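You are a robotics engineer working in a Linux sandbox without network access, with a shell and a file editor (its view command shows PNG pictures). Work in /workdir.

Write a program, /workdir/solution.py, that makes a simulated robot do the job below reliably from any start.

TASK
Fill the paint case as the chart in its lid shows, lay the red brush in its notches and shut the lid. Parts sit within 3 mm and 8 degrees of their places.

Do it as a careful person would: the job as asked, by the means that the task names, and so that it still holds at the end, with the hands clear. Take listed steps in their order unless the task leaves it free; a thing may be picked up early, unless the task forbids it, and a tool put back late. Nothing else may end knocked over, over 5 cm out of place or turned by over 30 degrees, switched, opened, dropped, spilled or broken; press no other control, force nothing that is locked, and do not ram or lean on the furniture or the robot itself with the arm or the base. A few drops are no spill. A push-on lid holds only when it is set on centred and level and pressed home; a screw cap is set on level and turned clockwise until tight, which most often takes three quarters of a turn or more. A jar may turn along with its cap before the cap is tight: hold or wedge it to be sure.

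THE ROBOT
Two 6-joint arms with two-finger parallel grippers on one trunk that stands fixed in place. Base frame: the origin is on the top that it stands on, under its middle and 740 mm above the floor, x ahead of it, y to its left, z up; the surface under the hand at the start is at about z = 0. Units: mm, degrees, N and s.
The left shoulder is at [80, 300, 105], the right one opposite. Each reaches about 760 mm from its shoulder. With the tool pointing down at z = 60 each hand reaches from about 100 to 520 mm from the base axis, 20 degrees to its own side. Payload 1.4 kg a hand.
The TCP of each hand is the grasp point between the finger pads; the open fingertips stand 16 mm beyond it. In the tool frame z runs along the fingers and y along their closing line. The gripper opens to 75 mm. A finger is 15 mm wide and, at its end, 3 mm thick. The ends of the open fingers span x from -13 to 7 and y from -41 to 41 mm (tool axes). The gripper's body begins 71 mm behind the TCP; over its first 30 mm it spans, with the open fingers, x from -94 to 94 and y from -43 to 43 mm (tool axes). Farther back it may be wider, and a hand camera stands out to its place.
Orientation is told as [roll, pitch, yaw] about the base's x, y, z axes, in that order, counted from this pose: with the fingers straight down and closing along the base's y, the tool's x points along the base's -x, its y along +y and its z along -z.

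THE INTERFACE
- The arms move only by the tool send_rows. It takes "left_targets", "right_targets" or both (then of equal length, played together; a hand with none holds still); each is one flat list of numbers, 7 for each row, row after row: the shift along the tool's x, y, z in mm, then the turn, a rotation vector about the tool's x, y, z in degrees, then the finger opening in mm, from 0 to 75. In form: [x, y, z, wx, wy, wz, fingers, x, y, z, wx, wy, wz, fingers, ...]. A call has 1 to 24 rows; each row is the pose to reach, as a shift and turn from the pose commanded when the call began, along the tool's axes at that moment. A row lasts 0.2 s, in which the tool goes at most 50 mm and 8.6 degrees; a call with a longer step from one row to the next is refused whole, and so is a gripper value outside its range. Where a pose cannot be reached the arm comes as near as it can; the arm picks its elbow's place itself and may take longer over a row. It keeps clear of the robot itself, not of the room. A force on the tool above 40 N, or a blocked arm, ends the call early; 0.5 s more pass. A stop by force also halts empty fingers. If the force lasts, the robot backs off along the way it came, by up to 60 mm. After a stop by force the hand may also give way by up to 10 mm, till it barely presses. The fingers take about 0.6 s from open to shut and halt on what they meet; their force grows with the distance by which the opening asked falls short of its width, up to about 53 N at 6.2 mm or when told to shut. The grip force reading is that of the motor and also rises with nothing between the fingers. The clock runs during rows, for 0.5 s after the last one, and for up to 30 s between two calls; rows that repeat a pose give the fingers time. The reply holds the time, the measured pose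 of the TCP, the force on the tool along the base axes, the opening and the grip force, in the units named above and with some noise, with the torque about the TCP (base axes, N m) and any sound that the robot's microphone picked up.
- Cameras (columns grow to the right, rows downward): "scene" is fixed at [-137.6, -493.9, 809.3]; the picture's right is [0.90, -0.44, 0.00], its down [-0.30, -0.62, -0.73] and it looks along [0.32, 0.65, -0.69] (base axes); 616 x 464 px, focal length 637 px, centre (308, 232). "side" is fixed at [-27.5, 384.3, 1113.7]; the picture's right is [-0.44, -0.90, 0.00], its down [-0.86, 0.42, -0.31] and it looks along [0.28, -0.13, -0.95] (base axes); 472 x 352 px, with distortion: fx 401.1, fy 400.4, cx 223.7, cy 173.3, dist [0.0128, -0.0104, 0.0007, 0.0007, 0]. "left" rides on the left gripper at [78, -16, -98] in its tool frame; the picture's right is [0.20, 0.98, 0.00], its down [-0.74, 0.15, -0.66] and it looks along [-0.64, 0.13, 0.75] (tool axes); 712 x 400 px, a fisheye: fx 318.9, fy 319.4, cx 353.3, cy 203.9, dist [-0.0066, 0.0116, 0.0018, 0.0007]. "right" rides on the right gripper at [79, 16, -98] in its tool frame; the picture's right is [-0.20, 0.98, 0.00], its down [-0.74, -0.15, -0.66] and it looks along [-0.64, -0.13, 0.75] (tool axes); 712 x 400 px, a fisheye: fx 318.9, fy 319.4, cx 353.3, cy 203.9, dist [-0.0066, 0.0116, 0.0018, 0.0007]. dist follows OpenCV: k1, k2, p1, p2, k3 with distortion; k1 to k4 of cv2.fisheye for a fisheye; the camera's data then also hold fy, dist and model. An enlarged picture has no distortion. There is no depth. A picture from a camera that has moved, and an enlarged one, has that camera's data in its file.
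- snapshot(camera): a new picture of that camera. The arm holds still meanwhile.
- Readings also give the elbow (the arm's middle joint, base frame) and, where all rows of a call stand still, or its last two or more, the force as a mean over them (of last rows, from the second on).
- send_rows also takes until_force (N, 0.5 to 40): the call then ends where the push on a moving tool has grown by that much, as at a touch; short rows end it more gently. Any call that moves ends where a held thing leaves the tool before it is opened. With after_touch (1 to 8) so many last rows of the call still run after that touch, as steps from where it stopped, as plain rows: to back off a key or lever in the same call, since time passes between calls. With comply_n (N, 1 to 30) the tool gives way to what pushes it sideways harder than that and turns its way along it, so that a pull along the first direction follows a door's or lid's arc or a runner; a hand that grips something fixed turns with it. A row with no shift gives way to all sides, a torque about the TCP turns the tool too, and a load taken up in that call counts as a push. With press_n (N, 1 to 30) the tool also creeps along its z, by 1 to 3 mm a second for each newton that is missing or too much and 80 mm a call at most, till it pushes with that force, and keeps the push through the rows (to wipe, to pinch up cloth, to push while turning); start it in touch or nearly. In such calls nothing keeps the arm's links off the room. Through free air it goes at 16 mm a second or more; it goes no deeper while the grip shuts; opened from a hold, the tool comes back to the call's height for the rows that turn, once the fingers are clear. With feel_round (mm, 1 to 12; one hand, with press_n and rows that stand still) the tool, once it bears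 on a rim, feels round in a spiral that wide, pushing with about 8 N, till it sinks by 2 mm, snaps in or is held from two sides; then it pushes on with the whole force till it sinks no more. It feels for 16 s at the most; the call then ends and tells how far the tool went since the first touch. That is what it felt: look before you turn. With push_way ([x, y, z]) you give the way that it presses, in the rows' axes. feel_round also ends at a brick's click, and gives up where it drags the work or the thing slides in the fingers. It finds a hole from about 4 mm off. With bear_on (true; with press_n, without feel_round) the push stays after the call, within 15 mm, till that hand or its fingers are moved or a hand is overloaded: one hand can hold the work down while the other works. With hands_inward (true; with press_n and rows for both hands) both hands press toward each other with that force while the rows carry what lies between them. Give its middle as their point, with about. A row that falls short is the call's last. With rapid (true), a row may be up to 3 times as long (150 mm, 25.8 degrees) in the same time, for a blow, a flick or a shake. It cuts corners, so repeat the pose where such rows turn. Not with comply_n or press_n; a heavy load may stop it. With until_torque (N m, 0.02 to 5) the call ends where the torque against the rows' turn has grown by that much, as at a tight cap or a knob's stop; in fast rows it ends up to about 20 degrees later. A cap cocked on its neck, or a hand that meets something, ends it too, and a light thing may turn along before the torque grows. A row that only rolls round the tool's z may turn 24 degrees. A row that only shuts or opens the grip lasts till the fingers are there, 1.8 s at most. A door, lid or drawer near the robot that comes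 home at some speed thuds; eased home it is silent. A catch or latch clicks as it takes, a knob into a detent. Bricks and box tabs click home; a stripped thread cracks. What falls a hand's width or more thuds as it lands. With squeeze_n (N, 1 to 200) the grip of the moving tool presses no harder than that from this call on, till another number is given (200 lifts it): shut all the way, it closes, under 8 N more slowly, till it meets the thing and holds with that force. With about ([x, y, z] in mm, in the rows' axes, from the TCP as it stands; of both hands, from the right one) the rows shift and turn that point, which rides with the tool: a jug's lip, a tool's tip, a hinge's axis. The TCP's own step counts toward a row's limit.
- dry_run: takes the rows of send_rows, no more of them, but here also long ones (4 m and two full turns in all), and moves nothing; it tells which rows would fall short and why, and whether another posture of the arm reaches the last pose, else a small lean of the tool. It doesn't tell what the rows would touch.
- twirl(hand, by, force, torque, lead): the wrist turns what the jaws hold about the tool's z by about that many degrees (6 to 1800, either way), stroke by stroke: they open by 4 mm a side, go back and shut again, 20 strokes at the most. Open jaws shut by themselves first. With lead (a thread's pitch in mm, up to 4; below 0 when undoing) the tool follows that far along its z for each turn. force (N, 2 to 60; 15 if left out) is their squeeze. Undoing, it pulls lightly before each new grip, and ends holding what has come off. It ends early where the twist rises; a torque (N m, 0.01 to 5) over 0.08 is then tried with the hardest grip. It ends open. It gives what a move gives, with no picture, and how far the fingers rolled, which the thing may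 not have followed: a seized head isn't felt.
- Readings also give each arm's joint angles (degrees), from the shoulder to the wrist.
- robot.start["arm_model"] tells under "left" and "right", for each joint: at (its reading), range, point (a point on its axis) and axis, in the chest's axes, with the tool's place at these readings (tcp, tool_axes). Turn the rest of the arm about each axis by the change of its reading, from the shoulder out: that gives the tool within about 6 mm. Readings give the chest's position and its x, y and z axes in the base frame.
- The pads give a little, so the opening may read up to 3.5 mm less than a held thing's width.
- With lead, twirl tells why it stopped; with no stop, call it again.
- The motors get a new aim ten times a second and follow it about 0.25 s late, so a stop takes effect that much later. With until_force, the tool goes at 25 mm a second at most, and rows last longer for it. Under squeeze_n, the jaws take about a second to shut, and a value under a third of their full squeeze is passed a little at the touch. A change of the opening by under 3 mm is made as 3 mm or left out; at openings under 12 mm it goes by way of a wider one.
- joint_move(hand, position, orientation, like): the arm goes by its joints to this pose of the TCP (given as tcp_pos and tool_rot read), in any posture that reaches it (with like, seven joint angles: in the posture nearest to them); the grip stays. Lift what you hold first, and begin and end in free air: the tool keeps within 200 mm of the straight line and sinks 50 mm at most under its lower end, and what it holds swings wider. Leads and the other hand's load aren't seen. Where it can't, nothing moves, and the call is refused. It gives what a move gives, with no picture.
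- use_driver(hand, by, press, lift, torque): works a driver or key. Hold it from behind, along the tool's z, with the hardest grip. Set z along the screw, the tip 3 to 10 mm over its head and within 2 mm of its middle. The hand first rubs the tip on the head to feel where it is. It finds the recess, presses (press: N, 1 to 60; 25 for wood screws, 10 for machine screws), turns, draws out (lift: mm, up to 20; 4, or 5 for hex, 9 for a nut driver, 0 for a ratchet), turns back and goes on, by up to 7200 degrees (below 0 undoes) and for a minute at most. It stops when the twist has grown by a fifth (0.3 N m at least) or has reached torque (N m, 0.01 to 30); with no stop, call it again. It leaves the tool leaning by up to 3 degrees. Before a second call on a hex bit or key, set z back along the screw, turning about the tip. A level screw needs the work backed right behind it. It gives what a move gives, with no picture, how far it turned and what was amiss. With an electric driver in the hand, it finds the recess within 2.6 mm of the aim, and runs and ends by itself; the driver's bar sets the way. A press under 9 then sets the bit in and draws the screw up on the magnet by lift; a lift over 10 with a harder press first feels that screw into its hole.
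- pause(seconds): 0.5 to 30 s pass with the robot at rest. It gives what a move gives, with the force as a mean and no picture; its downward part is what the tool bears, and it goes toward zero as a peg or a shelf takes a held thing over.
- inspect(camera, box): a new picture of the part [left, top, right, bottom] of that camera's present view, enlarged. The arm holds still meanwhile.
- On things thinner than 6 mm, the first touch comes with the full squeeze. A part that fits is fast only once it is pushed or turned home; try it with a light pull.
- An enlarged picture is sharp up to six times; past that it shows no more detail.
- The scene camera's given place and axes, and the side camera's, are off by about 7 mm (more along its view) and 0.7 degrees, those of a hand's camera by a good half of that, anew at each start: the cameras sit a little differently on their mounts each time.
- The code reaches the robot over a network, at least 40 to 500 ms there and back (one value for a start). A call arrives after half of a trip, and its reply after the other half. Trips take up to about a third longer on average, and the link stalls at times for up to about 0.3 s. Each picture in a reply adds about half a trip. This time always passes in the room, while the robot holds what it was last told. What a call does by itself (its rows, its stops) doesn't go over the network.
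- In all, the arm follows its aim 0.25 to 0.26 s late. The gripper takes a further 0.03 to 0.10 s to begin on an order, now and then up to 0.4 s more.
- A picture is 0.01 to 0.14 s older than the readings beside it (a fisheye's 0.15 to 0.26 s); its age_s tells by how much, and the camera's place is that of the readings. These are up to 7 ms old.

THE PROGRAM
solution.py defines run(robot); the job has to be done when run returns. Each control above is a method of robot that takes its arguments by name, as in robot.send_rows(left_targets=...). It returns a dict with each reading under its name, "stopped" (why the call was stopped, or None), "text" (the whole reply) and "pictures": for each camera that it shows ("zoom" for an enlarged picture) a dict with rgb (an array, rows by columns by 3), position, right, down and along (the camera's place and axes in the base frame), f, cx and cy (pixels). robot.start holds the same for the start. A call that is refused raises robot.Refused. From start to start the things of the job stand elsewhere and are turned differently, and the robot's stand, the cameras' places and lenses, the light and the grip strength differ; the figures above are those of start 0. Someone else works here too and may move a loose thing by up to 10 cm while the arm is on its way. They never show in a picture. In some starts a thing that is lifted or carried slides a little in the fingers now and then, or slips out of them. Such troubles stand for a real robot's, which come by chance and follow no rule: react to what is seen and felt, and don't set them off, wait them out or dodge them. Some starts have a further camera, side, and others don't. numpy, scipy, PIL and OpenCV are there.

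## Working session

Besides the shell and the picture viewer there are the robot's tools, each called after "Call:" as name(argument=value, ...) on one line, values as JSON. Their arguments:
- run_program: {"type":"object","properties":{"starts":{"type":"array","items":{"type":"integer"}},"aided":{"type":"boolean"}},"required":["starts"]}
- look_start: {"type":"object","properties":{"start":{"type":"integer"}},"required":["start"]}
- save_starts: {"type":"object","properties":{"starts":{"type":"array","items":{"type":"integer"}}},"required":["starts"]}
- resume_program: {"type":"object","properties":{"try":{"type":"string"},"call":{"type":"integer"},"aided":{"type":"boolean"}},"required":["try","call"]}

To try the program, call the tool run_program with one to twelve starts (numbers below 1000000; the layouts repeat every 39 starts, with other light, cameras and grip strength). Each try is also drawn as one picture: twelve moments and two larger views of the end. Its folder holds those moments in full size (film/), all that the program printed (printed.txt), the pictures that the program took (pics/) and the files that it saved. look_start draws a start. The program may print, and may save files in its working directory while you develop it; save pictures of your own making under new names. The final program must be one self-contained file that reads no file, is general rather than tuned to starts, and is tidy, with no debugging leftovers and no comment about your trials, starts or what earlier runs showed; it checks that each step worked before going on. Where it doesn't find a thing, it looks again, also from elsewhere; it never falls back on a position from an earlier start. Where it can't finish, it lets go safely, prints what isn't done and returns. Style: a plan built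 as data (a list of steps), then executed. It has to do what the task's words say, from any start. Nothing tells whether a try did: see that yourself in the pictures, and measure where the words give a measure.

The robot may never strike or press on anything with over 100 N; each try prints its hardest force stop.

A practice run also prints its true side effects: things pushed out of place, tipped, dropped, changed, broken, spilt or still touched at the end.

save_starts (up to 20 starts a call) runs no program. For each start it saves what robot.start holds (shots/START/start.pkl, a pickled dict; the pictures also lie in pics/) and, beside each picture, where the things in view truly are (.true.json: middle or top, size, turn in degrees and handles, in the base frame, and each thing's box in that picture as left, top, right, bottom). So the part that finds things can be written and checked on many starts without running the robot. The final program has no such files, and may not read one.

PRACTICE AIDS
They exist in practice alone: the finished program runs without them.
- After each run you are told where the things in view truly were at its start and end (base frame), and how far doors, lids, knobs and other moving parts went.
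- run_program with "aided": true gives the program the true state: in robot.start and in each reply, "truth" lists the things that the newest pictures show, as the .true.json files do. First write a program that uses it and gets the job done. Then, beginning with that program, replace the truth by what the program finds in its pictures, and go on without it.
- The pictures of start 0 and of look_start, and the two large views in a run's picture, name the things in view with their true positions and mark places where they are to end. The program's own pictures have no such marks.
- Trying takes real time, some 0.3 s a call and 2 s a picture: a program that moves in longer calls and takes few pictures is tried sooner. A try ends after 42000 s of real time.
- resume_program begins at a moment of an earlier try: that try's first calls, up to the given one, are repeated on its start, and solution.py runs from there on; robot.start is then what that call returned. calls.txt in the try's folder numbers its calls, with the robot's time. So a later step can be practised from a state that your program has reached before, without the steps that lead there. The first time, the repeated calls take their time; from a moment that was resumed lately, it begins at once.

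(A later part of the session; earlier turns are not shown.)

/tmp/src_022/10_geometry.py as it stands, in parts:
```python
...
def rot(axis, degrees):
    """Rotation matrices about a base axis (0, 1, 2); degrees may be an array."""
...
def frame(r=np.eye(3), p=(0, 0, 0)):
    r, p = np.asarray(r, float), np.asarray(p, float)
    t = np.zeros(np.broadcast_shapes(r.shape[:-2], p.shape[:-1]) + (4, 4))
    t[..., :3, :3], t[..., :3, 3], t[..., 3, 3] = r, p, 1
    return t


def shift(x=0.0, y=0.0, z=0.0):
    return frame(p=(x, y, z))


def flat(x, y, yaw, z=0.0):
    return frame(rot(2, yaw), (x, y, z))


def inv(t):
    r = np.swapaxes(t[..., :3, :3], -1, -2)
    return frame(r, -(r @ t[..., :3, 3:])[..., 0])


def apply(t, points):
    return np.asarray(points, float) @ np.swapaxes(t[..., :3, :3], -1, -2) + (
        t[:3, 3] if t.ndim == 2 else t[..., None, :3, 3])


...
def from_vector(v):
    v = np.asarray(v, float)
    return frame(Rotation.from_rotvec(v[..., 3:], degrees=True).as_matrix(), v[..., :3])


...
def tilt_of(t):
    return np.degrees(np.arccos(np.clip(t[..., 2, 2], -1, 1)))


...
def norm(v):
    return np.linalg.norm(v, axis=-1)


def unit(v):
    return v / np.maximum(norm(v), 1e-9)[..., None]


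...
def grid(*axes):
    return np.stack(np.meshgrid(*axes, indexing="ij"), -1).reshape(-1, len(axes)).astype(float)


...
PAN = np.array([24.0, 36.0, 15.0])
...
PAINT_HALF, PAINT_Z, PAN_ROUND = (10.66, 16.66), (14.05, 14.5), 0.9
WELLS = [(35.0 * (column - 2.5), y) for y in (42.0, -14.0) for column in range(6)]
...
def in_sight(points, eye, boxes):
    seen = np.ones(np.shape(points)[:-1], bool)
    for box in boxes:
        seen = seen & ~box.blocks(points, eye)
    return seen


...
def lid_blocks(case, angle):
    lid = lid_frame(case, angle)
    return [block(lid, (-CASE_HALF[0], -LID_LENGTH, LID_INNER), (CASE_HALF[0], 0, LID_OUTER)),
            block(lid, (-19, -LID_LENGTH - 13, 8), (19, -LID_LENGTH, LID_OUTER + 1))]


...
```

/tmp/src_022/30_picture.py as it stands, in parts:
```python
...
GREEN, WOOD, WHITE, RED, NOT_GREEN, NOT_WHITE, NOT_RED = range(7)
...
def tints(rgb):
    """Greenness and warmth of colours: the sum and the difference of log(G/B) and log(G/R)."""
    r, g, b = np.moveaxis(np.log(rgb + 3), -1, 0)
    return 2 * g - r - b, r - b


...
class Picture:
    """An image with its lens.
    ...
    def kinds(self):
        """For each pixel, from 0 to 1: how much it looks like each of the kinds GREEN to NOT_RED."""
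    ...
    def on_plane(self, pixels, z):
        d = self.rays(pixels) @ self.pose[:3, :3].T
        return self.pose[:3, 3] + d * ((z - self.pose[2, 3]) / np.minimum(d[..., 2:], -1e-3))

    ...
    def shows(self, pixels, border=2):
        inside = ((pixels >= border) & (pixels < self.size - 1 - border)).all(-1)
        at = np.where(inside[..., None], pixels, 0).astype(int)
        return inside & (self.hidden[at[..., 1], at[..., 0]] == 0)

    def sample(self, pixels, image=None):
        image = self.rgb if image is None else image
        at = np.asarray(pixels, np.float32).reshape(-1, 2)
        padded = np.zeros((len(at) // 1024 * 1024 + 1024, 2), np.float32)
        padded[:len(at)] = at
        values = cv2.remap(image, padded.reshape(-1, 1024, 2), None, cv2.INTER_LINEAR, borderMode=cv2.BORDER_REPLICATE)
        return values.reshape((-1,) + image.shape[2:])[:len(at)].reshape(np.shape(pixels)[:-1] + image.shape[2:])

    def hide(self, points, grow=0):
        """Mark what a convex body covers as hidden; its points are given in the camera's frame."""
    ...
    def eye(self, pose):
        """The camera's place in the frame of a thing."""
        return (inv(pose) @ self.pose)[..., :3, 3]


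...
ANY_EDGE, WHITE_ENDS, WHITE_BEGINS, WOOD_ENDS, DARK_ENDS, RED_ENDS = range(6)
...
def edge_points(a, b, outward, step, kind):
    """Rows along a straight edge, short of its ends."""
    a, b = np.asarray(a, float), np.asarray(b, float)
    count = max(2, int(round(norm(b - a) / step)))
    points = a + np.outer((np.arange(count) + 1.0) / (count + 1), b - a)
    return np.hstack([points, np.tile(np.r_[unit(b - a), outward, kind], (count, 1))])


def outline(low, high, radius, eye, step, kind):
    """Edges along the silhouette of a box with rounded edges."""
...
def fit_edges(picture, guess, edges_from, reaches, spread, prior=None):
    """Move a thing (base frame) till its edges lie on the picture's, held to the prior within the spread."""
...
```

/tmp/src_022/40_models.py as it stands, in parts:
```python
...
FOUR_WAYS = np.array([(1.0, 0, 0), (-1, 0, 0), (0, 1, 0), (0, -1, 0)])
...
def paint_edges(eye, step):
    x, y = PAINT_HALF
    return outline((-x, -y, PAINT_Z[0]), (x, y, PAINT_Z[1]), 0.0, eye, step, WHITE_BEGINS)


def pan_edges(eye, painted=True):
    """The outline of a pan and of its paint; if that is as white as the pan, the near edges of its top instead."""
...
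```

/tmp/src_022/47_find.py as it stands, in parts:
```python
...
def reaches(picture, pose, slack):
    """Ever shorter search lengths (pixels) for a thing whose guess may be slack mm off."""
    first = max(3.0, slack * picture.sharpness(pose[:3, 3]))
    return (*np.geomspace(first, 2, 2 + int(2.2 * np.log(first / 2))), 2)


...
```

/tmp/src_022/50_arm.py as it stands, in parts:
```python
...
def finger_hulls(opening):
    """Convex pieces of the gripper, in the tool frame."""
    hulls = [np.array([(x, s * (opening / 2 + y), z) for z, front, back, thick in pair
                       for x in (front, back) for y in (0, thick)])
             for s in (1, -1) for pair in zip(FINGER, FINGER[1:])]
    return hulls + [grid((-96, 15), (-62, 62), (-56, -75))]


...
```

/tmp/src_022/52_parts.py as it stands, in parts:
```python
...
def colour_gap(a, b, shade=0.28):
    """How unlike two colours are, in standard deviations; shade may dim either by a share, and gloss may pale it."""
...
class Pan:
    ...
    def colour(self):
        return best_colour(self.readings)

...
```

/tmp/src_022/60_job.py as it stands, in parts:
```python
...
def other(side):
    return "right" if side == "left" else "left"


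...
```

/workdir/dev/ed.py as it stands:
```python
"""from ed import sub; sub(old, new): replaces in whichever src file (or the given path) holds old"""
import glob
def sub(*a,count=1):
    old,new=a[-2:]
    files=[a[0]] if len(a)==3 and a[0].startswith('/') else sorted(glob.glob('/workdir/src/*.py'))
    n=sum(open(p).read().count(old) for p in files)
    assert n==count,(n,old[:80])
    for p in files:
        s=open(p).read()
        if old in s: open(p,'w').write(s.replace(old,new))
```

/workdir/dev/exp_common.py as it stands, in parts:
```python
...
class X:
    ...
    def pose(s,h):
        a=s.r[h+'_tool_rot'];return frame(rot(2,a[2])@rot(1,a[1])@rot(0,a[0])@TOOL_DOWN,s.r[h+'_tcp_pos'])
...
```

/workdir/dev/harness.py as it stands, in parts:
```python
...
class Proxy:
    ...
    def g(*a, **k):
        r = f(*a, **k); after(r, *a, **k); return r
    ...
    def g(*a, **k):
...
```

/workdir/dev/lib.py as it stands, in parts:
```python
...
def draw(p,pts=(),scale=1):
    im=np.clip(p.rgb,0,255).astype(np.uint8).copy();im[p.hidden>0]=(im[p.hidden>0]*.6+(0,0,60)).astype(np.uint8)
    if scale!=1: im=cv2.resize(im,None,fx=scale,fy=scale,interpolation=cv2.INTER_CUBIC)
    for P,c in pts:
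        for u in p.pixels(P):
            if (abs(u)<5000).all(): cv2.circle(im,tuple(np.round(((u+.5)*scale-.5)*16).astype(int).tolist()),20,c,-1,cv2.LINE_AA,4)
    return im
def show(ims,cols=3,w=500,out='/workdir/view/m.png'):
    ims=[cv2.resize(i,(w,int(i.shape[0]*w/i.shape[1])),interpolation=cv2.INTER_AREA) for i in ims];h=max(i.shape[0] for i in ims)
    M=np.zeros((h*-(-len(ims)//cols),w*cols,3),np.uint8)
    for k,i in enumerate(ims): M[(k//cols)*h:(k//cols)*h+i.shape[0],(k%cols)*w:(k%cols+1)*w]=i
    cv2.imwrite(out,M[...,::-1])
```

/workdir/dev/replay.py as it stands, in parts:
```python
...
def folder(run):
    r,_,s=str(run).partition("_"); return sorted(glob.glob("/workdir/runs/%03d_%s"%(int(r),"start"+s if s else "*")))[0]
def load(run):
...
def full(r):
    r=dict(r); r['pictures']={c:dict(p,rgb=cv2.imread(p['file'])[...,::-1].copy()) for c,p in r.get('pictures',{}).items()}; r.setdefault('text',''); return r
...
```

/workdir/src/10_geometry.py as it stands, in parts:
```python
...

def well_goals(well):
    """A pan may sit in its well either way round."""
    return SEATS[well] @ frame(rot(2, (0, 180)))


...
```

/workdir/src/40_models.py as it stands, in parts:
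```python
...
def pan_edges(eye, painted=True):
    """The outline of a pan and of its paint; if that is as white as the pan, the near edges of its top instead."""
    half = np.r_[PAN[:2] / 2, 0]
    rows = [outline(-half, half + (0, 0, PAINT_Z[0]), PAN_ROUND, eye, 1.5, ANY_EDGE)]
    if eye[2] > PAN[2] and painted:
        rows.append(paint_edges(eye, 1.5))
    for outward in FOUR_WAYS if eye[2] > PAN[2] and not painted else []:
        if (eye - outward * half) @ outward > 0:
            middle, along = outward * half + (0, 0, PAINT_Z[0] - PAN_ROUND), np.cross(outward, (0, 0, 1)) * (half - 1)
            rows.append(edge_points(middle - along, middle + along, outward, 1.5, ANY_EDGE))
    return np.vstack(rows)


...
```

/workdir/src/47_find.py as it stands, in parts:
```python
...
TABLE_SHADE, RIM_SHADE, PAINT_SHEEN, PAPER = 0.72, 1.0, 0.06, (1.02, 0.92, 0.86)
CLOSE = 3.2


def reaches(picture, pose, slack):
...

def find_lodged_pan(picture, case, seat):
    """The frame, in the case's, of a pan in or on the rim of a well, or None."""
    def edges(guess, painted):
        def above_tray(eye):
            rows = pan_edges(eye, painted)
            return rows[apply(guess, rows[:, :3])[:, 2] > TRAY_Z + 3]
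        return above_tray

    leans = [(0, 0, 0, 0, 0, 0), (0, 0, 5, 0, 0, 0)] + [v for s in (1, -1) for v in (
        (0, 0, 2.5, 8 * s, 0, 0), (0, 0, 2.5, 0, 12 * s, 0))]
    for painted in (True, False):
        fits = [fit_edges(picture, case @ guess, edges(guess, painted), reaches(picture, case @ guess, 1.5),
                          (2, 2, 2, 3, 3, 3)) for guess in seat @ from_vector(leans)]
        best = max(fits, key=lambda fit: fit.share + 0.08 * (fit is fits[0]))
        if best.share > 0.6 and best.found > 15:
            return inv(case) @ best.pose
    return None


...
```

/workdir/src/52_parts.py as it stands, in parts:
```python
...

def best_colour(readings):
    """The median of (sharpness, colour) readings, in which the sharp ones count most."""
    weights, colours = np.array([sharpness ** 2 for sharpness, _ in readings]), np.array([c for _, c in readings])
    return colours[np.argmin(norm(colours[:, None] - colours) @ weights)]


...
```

```bash
cd /workdir/dev; python - <<'E'
from ed import sub
sub('''    """The outline of a pan and of its paint; if that is as white as the pan, the near edges of its top instead."""
    half = np.r_[PAN[:2] / 2, 0]
    rows = [outline(-half, half + (0, 0, PAINT_Z[0]), PAN_ROUND, eye, 1.5, ANY_EDGE)]
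    if eye[2] > PAN[2] and painted:
        rows.append(paint_edges(eye, 1.5))
    for outward in FOUR_WAYS if eye[2] > PAN[2] and not painted else []:
        if (eye - outward * half) @ outward > 0:
            middle, along = outward * half + (0, 0, PAINT_Z[0] - PAN_ROUND), np.cross(outward, (0, 0, 1)) * (half - 1)
            rows.append(edge_points(middle - along, middle + along, outward, 1.5, ANY_EDGE))
    return np.vstack(rows)
''','''    """The outline of a pan and of its paint; if no paint shows, the near edges of its top or bottom instead."""
    half = np.r_[PAN[:2] / 2, 0]
    rows = [outline(-half, half + (0, 0, PAINT_Z[0]), PAN_ROUND, eye, 1.5, ANY_EDGE)]
    if eye[2] > PAN[2] and painted:
        return np.vstack(rows + [paint_edges(eye, 1.5)])
    for outward in FOUR_WAYS:
        if (eye - outward * half) @ outward > 0 and not 0 <= eye[2] <= PAN[2]:
            middle = outward * half + (0, 0, PAN_ROUND if eye[2] < 0 else PAINT_Z[0] - PAN_ROUND)
            along = np.cross(outward, (0, 0, 1)) * (half - 1)
            rows.append(edge_points(middle - along, middle + along, outward, 1.5, ANY_EDGE))
    return np.vstack(rows)
''')
sub('''def well_goals(well):''','''STANCES = np.array([shift(z=height / 2) @ frame(rot(axis, turn)) @ shift(z=-PAN[2] / 2) for axis, turn, height in (
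    (0, 0, PAN[2]), (1, 180, PAN[2]), (1, 90, PAN[0]), (1, -90, PAN[0]), (0, 90, PAN[1]), (0, -90, PAN[1]))])
UPRIGHT, UPSIDE_DOWN, ON_ITS_SIDE = range(3)


def stance_of(pan):
    return int(np.argmax(STANCES[:, 2, :3] @ pan[2, :3]))


def well_goals(well):''')
sub('''def find_lodged_pan(''','''def even_patches(picture):
    """The pixels of each patch of even colour that is about as big as a face of a pan, and not bare table."""
    logs = np.log(cv2.GaussianBlur(picture.rgb, (0, 0), 1.0) + 10)
    slope = np.hypot(cv2.Sobel(logs, -1, 1, 0), cv2.Sobel(logs, -1, 0, 1)).max(-1) / 8
    for limit in (0.008, 0.016, 0.032):
        even = np.uint8((slope < limit) & (picture.hidden == 0))
        _, labels, stats, middles = cv2.connectedComponentsWithStats(even, connectivity=4)
        sharpness = picture.sharpness(picture.on_plane(middles, 20.0))
        areas = stats[:, cv2.CC_STAT_AREA] / sharpness ** 2
        for k in np.flatnonzero((areas > 80) & (areas < 1500) & (sharpness > 0.8)):
            pixels = np.argwhere(labels == k)[:, ::-1]
            if picture.sample(pixels, picture.kinds[GREEN]).mean() < 0.7:
                yield pixels


def fallen_guesses(picture, support):
    """Frames of pans, any way up, whose upper faces would match a patch. support(point) is the height under them."""
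    guesses = []
    for pixels in even_patches(picture):
        for stance in STANCES:
            size, middle = np.abs(stance[:3, :3]) @ PAN, picture.on_plane(pixels.mean(0), 20.0)
            floor = support(middle)
            if floor is None:
                break
            points = picture.on_plane(pixels, floor + size[2])
            centre, sides, angle = cv2.minAreaRect(np.float32(points[:, :2]))
            for yaw, seen in ((angle, sides), (angle + 90, sides[::-1])):
                short_by = size[:2] - seen - 2 / picture.sharpness(middle)
                guess = flat(*centre, yaw, floor) @ stance
                if np.abs(short_by - 2).max() < 5 and all(np.abs(guess - other).max() > 1 or norm(
                        guess[:3, 3] - other[:3, 3]) > 3 for other in guesses):
                    guesses.append(guess)
    return guesses


def find_fallen_pans(picture, support, painted):
    """Fits of the pans that lie or lean any way up, best first."""
    fits = []
    for guess in fallen_guesses(picture, support):
        middle = shift(*apply(guess, (0, 0, PAN[2] / 2)))
        leans = [middle @ lean @ inv(middle) @ guess for lean in LEANS]
        fit = max((fit_edges(picture, lean, partial(pan_edges, painted=painted), reaches(picture, lean, 3.5),
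                             (10, 10, 10, 8, 8, 8)) for lean in leans), key=lambda fit: fit.share)
        if fit.share > 0.68 and fit.found > 45:
            fits.append(fit)
    return sorted(fits, key=lambda fit: -fit.share * np.sqrt(fit.found))


def find_lodged_pan(''')
sub('''CLOSE = 3.2
''','''CLOSE = 3.2
LEANS = from_vector([(0, 0, 0, x, y, 0) for x, y in ((0, 0), (16, 0), (-16, 0), (0, 16), (0, -16))])
''')
E
cat > t26.py <<'E'
"""fallen-pan finder on the drop data: t26.py RUN [draw k...]"""
from lib import *
from replay import load, full, folder
run=sys.argv[1]; S=pickle.load(open(folder(run)+'/shots.pkl','rb')); L=load(run); ims=[]
only=[int(a) for a in sys.argv[2:]]
for s in S:
    if only and s['k'] not in only: continue
    for k in (s['k']-1,s['k']):
        p=Picture(list(full(L[k][2])['pictures'].values())[0],s['gain']); p.pose=s['pose']
        for hull in finger_hulls(s['width']): p.hide(apply(inv(s['mount']),hull),p.focal[0]*0.002)
        case=s['case']
        def support(pt):
            x,y,_=apply(inv(case),pt)
            if norm(pt[:2]-s['at'][:2])>220 or not in_sight(pt,p.pose[:3,3],lid_blocks(case,112)) or any(norm(np.r_[x,y]-WELLS[j])<12 for j in s['filled']): return None
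            return 11.0 if abs(x)<122 and abs(y)<80 else 0.0
        t=time.time(); F=find_fallen_pans(p,support,True); keep=[]
        for f in F:
            m=apply(f.pose,(0,0,7.5))
            if all(norm(m-apply(g.pose,(0,0,7.5)))>15 for g in keep): keep.append(f)
        T=[t_ for t_ in L[k][2].get('truth') or [] if t_['name']=='paint pan' and round(t_['centre'][2])!=14 and np.hypot(*(t_['centre'][:2]-s['at'][:2]))<200]
        print(k,'%.0fs'%(time.time()-t),'T',[(*np.round(t_['centre']).astype(int).tolist(),t_['tilt']) for t_ in T],'F',['%d %d %d t%d %.2f/%d'%(*apply(f.pose,(0,0,7.5)),tilt_of(f.pose),f.share,f.found) for f in keep])
        if only: ims.append(draw(p,[(apply(f.pose,pan_edges(p.eye(f.pose))[::2,:3]),(255,0,255)) for f in keep]))
if only: show(ims,3,520)
E
OMP_NUM_THREADS=1 timeout 550 python t26.py 25_63 58 61 74 77 80 103 121 152 164 167 170 184 215 2>&1 | cut -c1-330
```

```text
57 2s T [(203, 238, 12, 90), (339, 241, 22, 98)] F []
58 3s T [(203, 238, 12, 90), (339, 241, 22, 98)] F ['385 181 15 t166 0.83/108', '416 169 20 t3 0.73/119', '347 236 25 t93 0.71/57']
60 3s T [(203, 238, 12, 90), (339, 241, 22, 98)] F ['345 245 25 t97 0.78/128', '210 237 18 t90 0.83/107']
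61 3s T [(203, 238, 12, 90), (339, 241, 22, 98)] F ['210 239 17 t90 0.90/130']
73 2s T [(203, 238, 12, 90), (338, 241, 22, 99), (359, 188, 19, 163)] F ['482 213 21 t176 0.73/94']
74 3s T [(203, 238, 12, 90), (338, 241, 22, 99), (359, 188, 19, 163)] F []
76 1s T [(203, 238, 12, 90), (338, 241, 22, 99), (359, 188, 19, 163)] F ['370 194 15 t164 0.99/128', '342 247 25 t98 0.75/123']
77 3s T [(203, 238, 12, 90), (338, 241, 22, 99), (359, 188, 19, 163)] F ['209 243 18 t89 0.98/84', '344 247 23 t98 0.69/113', '204 244 33 t87 0.88/53']
79 5s T [(203, 238, 12, 90), (338, 241, 22, 99), (359, 188, 19, 163)] F ['368 192 20 t160 0.93/120', '212 241 15 t87 0.91/83', '352 230 24 t82 0.80/99']
80 5s T [(203, 238, 12, 90), (338, 241, 22, 99), (359, 188, 19, 163)] F ['368 192 21 t161 0.85/110', '347 242 28 t81 0.94/72', '214 240 15 t91 0.88/63']
102 3s T [(338, 241, 22, 99), (443, 243, 13, 21), (356, 188, 18, 166)] F ['366 186 24 t166 0.92/105', '345 240 21 t93 0.84/77']
103 6s T [(338, 241, 22, 99), (443, 243, 13, 21), (356, 188, 18, 166)] F ['365 186 23 t166 0.93/106', '352 228 35 t96 0.86/111', '342 244 21 t95 0.77/70']
120 3s T [(338, 241, 22, 99), (443, 243, 13, 21), (548, 122, 8, 0), (356, 188, 18, 166)] F ['454 248 3 t14 0.87/142', '450 255 17 t163 0.94/121', '348 253 30 t94 0.78/101']
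121 3s T [(338, 241, 22, 99), (443, 243, 13, 21), (548, 122, 8, 0), (356, 188, 18, 166)] F ['451 252 13 t158 0.97/111']
151 4s T [(203, 238, 12, 90), (333, 241, 22, 101), (443, 243, 13, 21), (372, 282, 8, 180), (356, 182, 18, 165)] F ['340 250 30 t98 0.82/107', '214 244 15 t85 0.83/92', '364 191 22 t171 0.77/100', '375 290 16 t173 0.90/61']
152 6s T [(203, 238, 12, 90), (333, 241, 22, 101), (443, 243, 13, 21), (372, 282, 8, 180), (356, 182, 18, 165)] F ['382 288 6 t178 0.87/112', '340 250 31 t98 0.71/91']
163 3s T [(203, 238, 12, 90), (333, 241, 22, 101), (319, 189, 20, 3), (372, 282, 8, 180), (356, 180, 19, 164)] F ['381 292 3 t169 1.00/130', '366 185 0 t171 0.96/125', '342 245 23 t90 1.00/115', '326 195 0 t12 0.81/133', '209 243 12 t74 0.87/113', '311 217 19 t84 0.85/110', '375 232 -2 t100 0.77/99', '416 176 36 t76 0.73/94', '4
164 0s T [(203, 238, 12, 90), (333, 241, 22, 101), (319, 189, 20, 3), (372, 282, 8, 180), (356, 180, 19, 164)] F []
166 3s T [(203, 238, 12, 90), (333, 241, 22, 101), (319, 189, 20, 3), (372, 282, 8, 180), (356, 180, 19, 164)] F ['211 242 14 t88 0.90/148', '340 246 23 t100 0.90/147', '379 289 8 t173 0.95/111', '369 186 15 t163 0.91/118', '327 197 19 t176 0.79/102']
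167 5s T [(203, 238, 12, 90), (333, 241, 22, 101), (319, 189, 20, 3), (372, 282, 8, 180), (356, 180, 19, 164)] F ['328 195 19 t2 0.84/137', '214 245 12 t103 1.00/92', '370 186 14 t162 0.89/115', '341 247 22 t100 0.74/121', '381 289 7 t178 0.81/96', '339 277 16 t93 0.71/65']
169 4s T [(203, 238, 12, 90), (333, 241, 22, 101), (319, 189, 20, 3), (372, 282, 8, 180), (356, 180, 19, 164)] F ['329 196 17 t5 0.84/137', '366 185 18 t164 0.89/115', '380 287 9 t179 0.88/114', '214 236 20 t89 0.81/133', '218 226 32 t87 0.79/103', '340 241 27 t99 0.77/107']
170 6s T [(203, 238, 12, 90), (333, 241, 22, 101), (319, 189, 20, 3), (372, 282, 8, 180), (356, 180, 19, 164)] F ['214 238 17 t89 0.92/150', '328 194 20 t4 0.81/132', '366 185 19 t164 0.88/101', '380 289 7 t178 0.82/107']
183 1s T [(333, 241, 22, 101), (319, 189, 20, 3), (557, -7, 8, 180), (356, 180, 19, 164)] F ['367 186 17 t163 0.82/96', '427 182 33 t94 0.80/73']
184 2s T [(333, 241, 22, 101), (319, 189, 20, 3), (557, -7, 8, 180), (356, 180, 19, 164)] F ['456 176 49 t83 0.72/77']
214 1s T [(333, 241, 22, 101), (319, 189, 20, 3), (405, 148, 20, 0), (356, 180, 19, 164)] F ['340 245 23 t101 0.88/143', '333 195 16 t3 0.77/127', '372 186 13 t168 0.77/82']
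215 0s T [(333, 241, 22, 101), (319, 189, 20, 3), (405, 148, 20, 0), (356, 180, 19, 164)] F []
```

```bash
cd /workdir/dev; python - <<'E'
from ed import sub
sub('''def find_fallen_pans(picture, support, painted):
    """Fits of the pans that lie or lean any way up, best first."""
    fits = []
    for guess in fallen_guesses(picture, support):
        middle = shift(*apply(guess, (0, 0, PAN[2] / 2)))
        leans = [middle @ lean @ inv(middle) @ guess for lean in LEANS]
        fit = max((fit_edges(picture, lean, partial(pan_edges, painted=painted), reaches(picture, lean, 3.5),
                             (10, 10, 10, 8, 8, 8)) for lean in leans), key=lambda fit: fit.share)
        if fit.share > 0.68 and fit.found > 45:
            fits.append(fit)
    return sorted(fits, key=lambda fit: -fit.share * np.sqrt(fit.found))
''','''def faces_match(picture, pose, colour):
    """The share of a pan's faces that is evenly white, or of the paint's colour where that should be."""
    eye, good, whole = picture.eye(pose) - PAN_MIDDLE, 0.0, 1e-9
    for normal in np.vstack([np.eye(3), -np.eye(3)]):
        slant = unit(eye - normal * PAN / 2) @ normal
        pixels = picture.pixels(apply(pose, PAN_MIDDLE + grid(*(
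            [side * size / 2] if side else np.linspace(2.2 - size / 2, size / 2 - 2.2, int(size / 2.5))
            for side, size in zip(normal, PAN)))))
        rgb = picture.sample(pixels[picture.shows(pixels)]) + 3
        if slant > 0.1 and len(rgb):
            green, warm = tints(rgb)
            like = (np.abs(green - 0.05) < 0.24) & (np.abs(warm - 0.2) < 0.42)
            if normal[2] == 1:
                like = colour_gap(rgb * colour.sum() / rgb.sum(1, keepdims=True), colour) < 4
            good += slant * np.sum(like & (norm(np.log(rgb / np.median(rgb, 0))) < 0.4))
            whole += slant * len(rgb)
    return good / whole


def find_fallen_pans(picture, support, colour):
    """Rated frames of the pans that lie or lean any way up and may be of this colour, best first."""
    found, edges = [], partial(pan_edges, painted=not is_white(colour))
    for guess in fallen_guesses(picture, support):
        middle = shift(*apply(guess, PAN_MIDDLE))
        for lean in middle @ LEANS @ inv(middle) @ guess:
            fit = fit_edges(picture, lean, edges, reaches(picture, lean, 3.5), (10, 10, 10, 8, 8, 8))
            facing = unit(picture.eye(fit.pose) - PAN_MIDDLE)[2]
            if fit.share > 0.65 and fit.found > 60 and abs(facing) > 0.2:
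                found.append((fit.share * faces_match(picture, fit.pose, colour) ** 2 + 0.15 * (facing > 0), fit.pose))
    return sorted(found, key=lambda rated: -rated[0])
''')
sub('''STANCES = np.array([shift(z=height / 2) @ frame(rot(axis, turn)) @ shift(z=-PAN[2] / 2) for''','''PAN_MIDDLE = PAN * (0, 0, 0.5)
STANCES = np.array([shift(z=height / 2) @ frame(rot(axis, turn)) @ shift(*-PAN_MIDDLE) for''')
sub('''def best_colour(readings):''','''def is_white(colour):
    return colour.min() > 0.68


def best_colour(readings):''')
E
cat > t26.py <<'E'
"""fallen-pan finder on the drop data: t26.py RUN [-d] k..."""
from lib import *
from replay import load, full, folder
run=sys.argv[1]; S=pickle.load(open(folder(run)+'/shots.pkl','rb')); L=load(run); ims=[]
only=[int(a) for a in sys.argv[2:] if a!='-d']
for s in S:
    if only and s['k'] not in only: continue
    for k in (s['k']-1,s['k']):
        p=Picture(list(full(L[k][2])['pictures'].values())[0],s['gain']); p.pose=s['pose']
        for hull in finger_hulls(s['width']): p.hide(apply(inv(s['mount']),hull),p.focal[0]*0.002)
        case=s['case']
        def support(pt):
            x,y,_=apply(inv(case),pt)
            if norm(pt[:2]-s['at'][:2])>220 or not in_sight(pt,p.pose[:3,3],lid_blocks(case,112)) or any(norm(np.r_[x,y]-WELLS[j])<12 for j in s['filled']): return None
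            return 11.0 if abs(x)<122 and abs(y)<80 else 0.0
        t=time.time(); F=find_fallen_pans(p,support,s['colour']*1.1); keep=[]
        for r,P in F:
            m=apply(P,(0,0,7.5))
            if r>.45 and all(norm(m-apply(g,(0,0,7.5)))>22 for _,g in keep): keep.append((r,P))
        T=[t_ for t_ in L[k][2].get('truth') or [] if t_['name']=='paint pan' and round(t_['centre'][2])!=14]
        out=[]
        for r,P in keep:
            m=apply(P,(0,0,7.5)); t_=min(T,key=lambda t:norm(m[:2]-(7,6)-t['centre'][:2]),default=None)
            ok=t_ is not None and norm(m[:2]-(7,6)-t_['centre'][:2])<16
            out.append('%.2f %s'%(r,'dz%d t%d/%d'%(m[2]-t_['centre'][2],tilt_of(P),t_['tilt']) if ok else 'FALSE(%d %d %d t%d)'%(*m,tilt_of(P))))
        print(k,'%.0fs'%(time.time()-t),s['colour'].round(1),len(T),' | '.join(out))
        if '-d' in sys.argv: ims.append(draw(p,[(apply(P,pan_edges(p.eye(P))[::2,:3]),(255,0,255)) for r,P in keep]))
if ims: show(ims,3,520)
E
OMP_NUM_THREADS=1 timeout 550 python t26.py 25_63 58 61 74 77 80 103 121 152 164 167 170 184 215 2>&1 | cut -c1-230
```

```text
57 2s [0.3 0.2 0.1] 5 
58 2s [0.3 0.2 0.1] 5 0.60 FALSE(416 169 20 t3)
60 3s [0.3 0.2 0.1] 5 0.66 dz1 t99/98
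61 3s [0.3 0.2 0.1] 5 
73 2s [0.8 0.8 0.7] 5 
74 2s [0.8 0.8 0.7] 5 
76 1s [0.8 0.8 0.7] 5 1.07 dz0 t14/163
77 3s [0.8 0.8 0.7] 5 
79 4s [0.8 0.8 0.7] 5 0.99 dz2 t19/163
80 3s [0.8 0.8 0.7] 5 0.88 dz3 t18/163
102 3s [0.5 0.5 0.5] 5 0.83 dz6 t166/166
103 7s [0.5 0.5 0.5] 5 0.89 dz5 t166/166
120 4s [0.4 0.4 0.4] 5 0.94 dz-9 t14/21 | 0.77 dz2 t80/99
121 3s [0.4 0.4 0.4] 5 0.99 dz0 t21/21
151 5s [0.1 0.1 0.1] 5 0.87 dz8 t173/180 | 0.69 dz2 t167/165 | 0.62 dz3 t85/90
152 6s [0.1 0.1 0.1] 5 0.87 dz-1 t178/180
163 4s [0.6 0.6 0.6] 5 1.15 dz-3 t10/180 | 1.12 dz-17 t7/164 | 0.91 dz-12 t14/3
164 0s [0.6 0.6 0.6] 5 
166 3s [0.6 0.6 0.6] 5 0.98 dz-2 t16/164 | 0.97 dz0 t5/180 | 0.91 dz-7 t4/3 | 0.54 dz1 t87/90
167 5s [0.6 0.6 0.6] 5 0.93 dz-3 t17/164 | 0.90 dz0 t9/3 | 0.83 dz0 t1/180 | 0.53 FALSE(338 276 17 t86) | 0.50 dz0 t87/90
169 4s [0.6 0.6 0.6] 5 0.90 dz-8 t10/3 | 0.87 dz2 t0/180 | 0.85 dz0 t15/164 | 0.55 dz14 t90/90
170 5s [0.6 0.6 0.6] 5 0.87 dz2 t4/180 | 0.83 dz1 t15/164 | 0.82 dz-12 t8/3 | 0.69 dz6 t19/3 | 0.52 dz2 t88/90
183 1s [0.8 0.8 0.7] 5 0.86 dz0 t16/164
184 2s [0.8 0.8 0.7] 5 
214 1s [0.9 0.9 0.8] 5 0.85 dz-4 t11/164 | 0.83 dz-3 t9/3
215 0s [0.9 0.9 0.8] 5 
```

```bash
cd /workdir; wc -l src/*.py; cat dev/build.sh
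```

```text
   335 src/10_geometry.py
   135 src/20_space.py
   285 src/30_picture.py
   149 src/40_models.py
    82 src/45_table.py
   243 src/47_find.py
   235 src/50_arm.py
   148 src/52_parts.py
   194 src/55_scene.py
   134 src/60_job.py
   400 src/62_carry.py
   177 src/64_lid.py
   275 src/70_survey.py
  2792 total
#!/bin/bash
# build.sh            -> final solution (lines ending in #D are dropped) ; build.sh dev [extra files] -> with harness
cd /workdir
if [ "$1" = dev ]; then shift; cat src/*.py "$@" dev/harness.py > solution.py; else cat src/*.py | grep -v '#D$' > solution.py; fi
python -c "import ast;ast.parse(open('/workdir/solution.py').read())"
```

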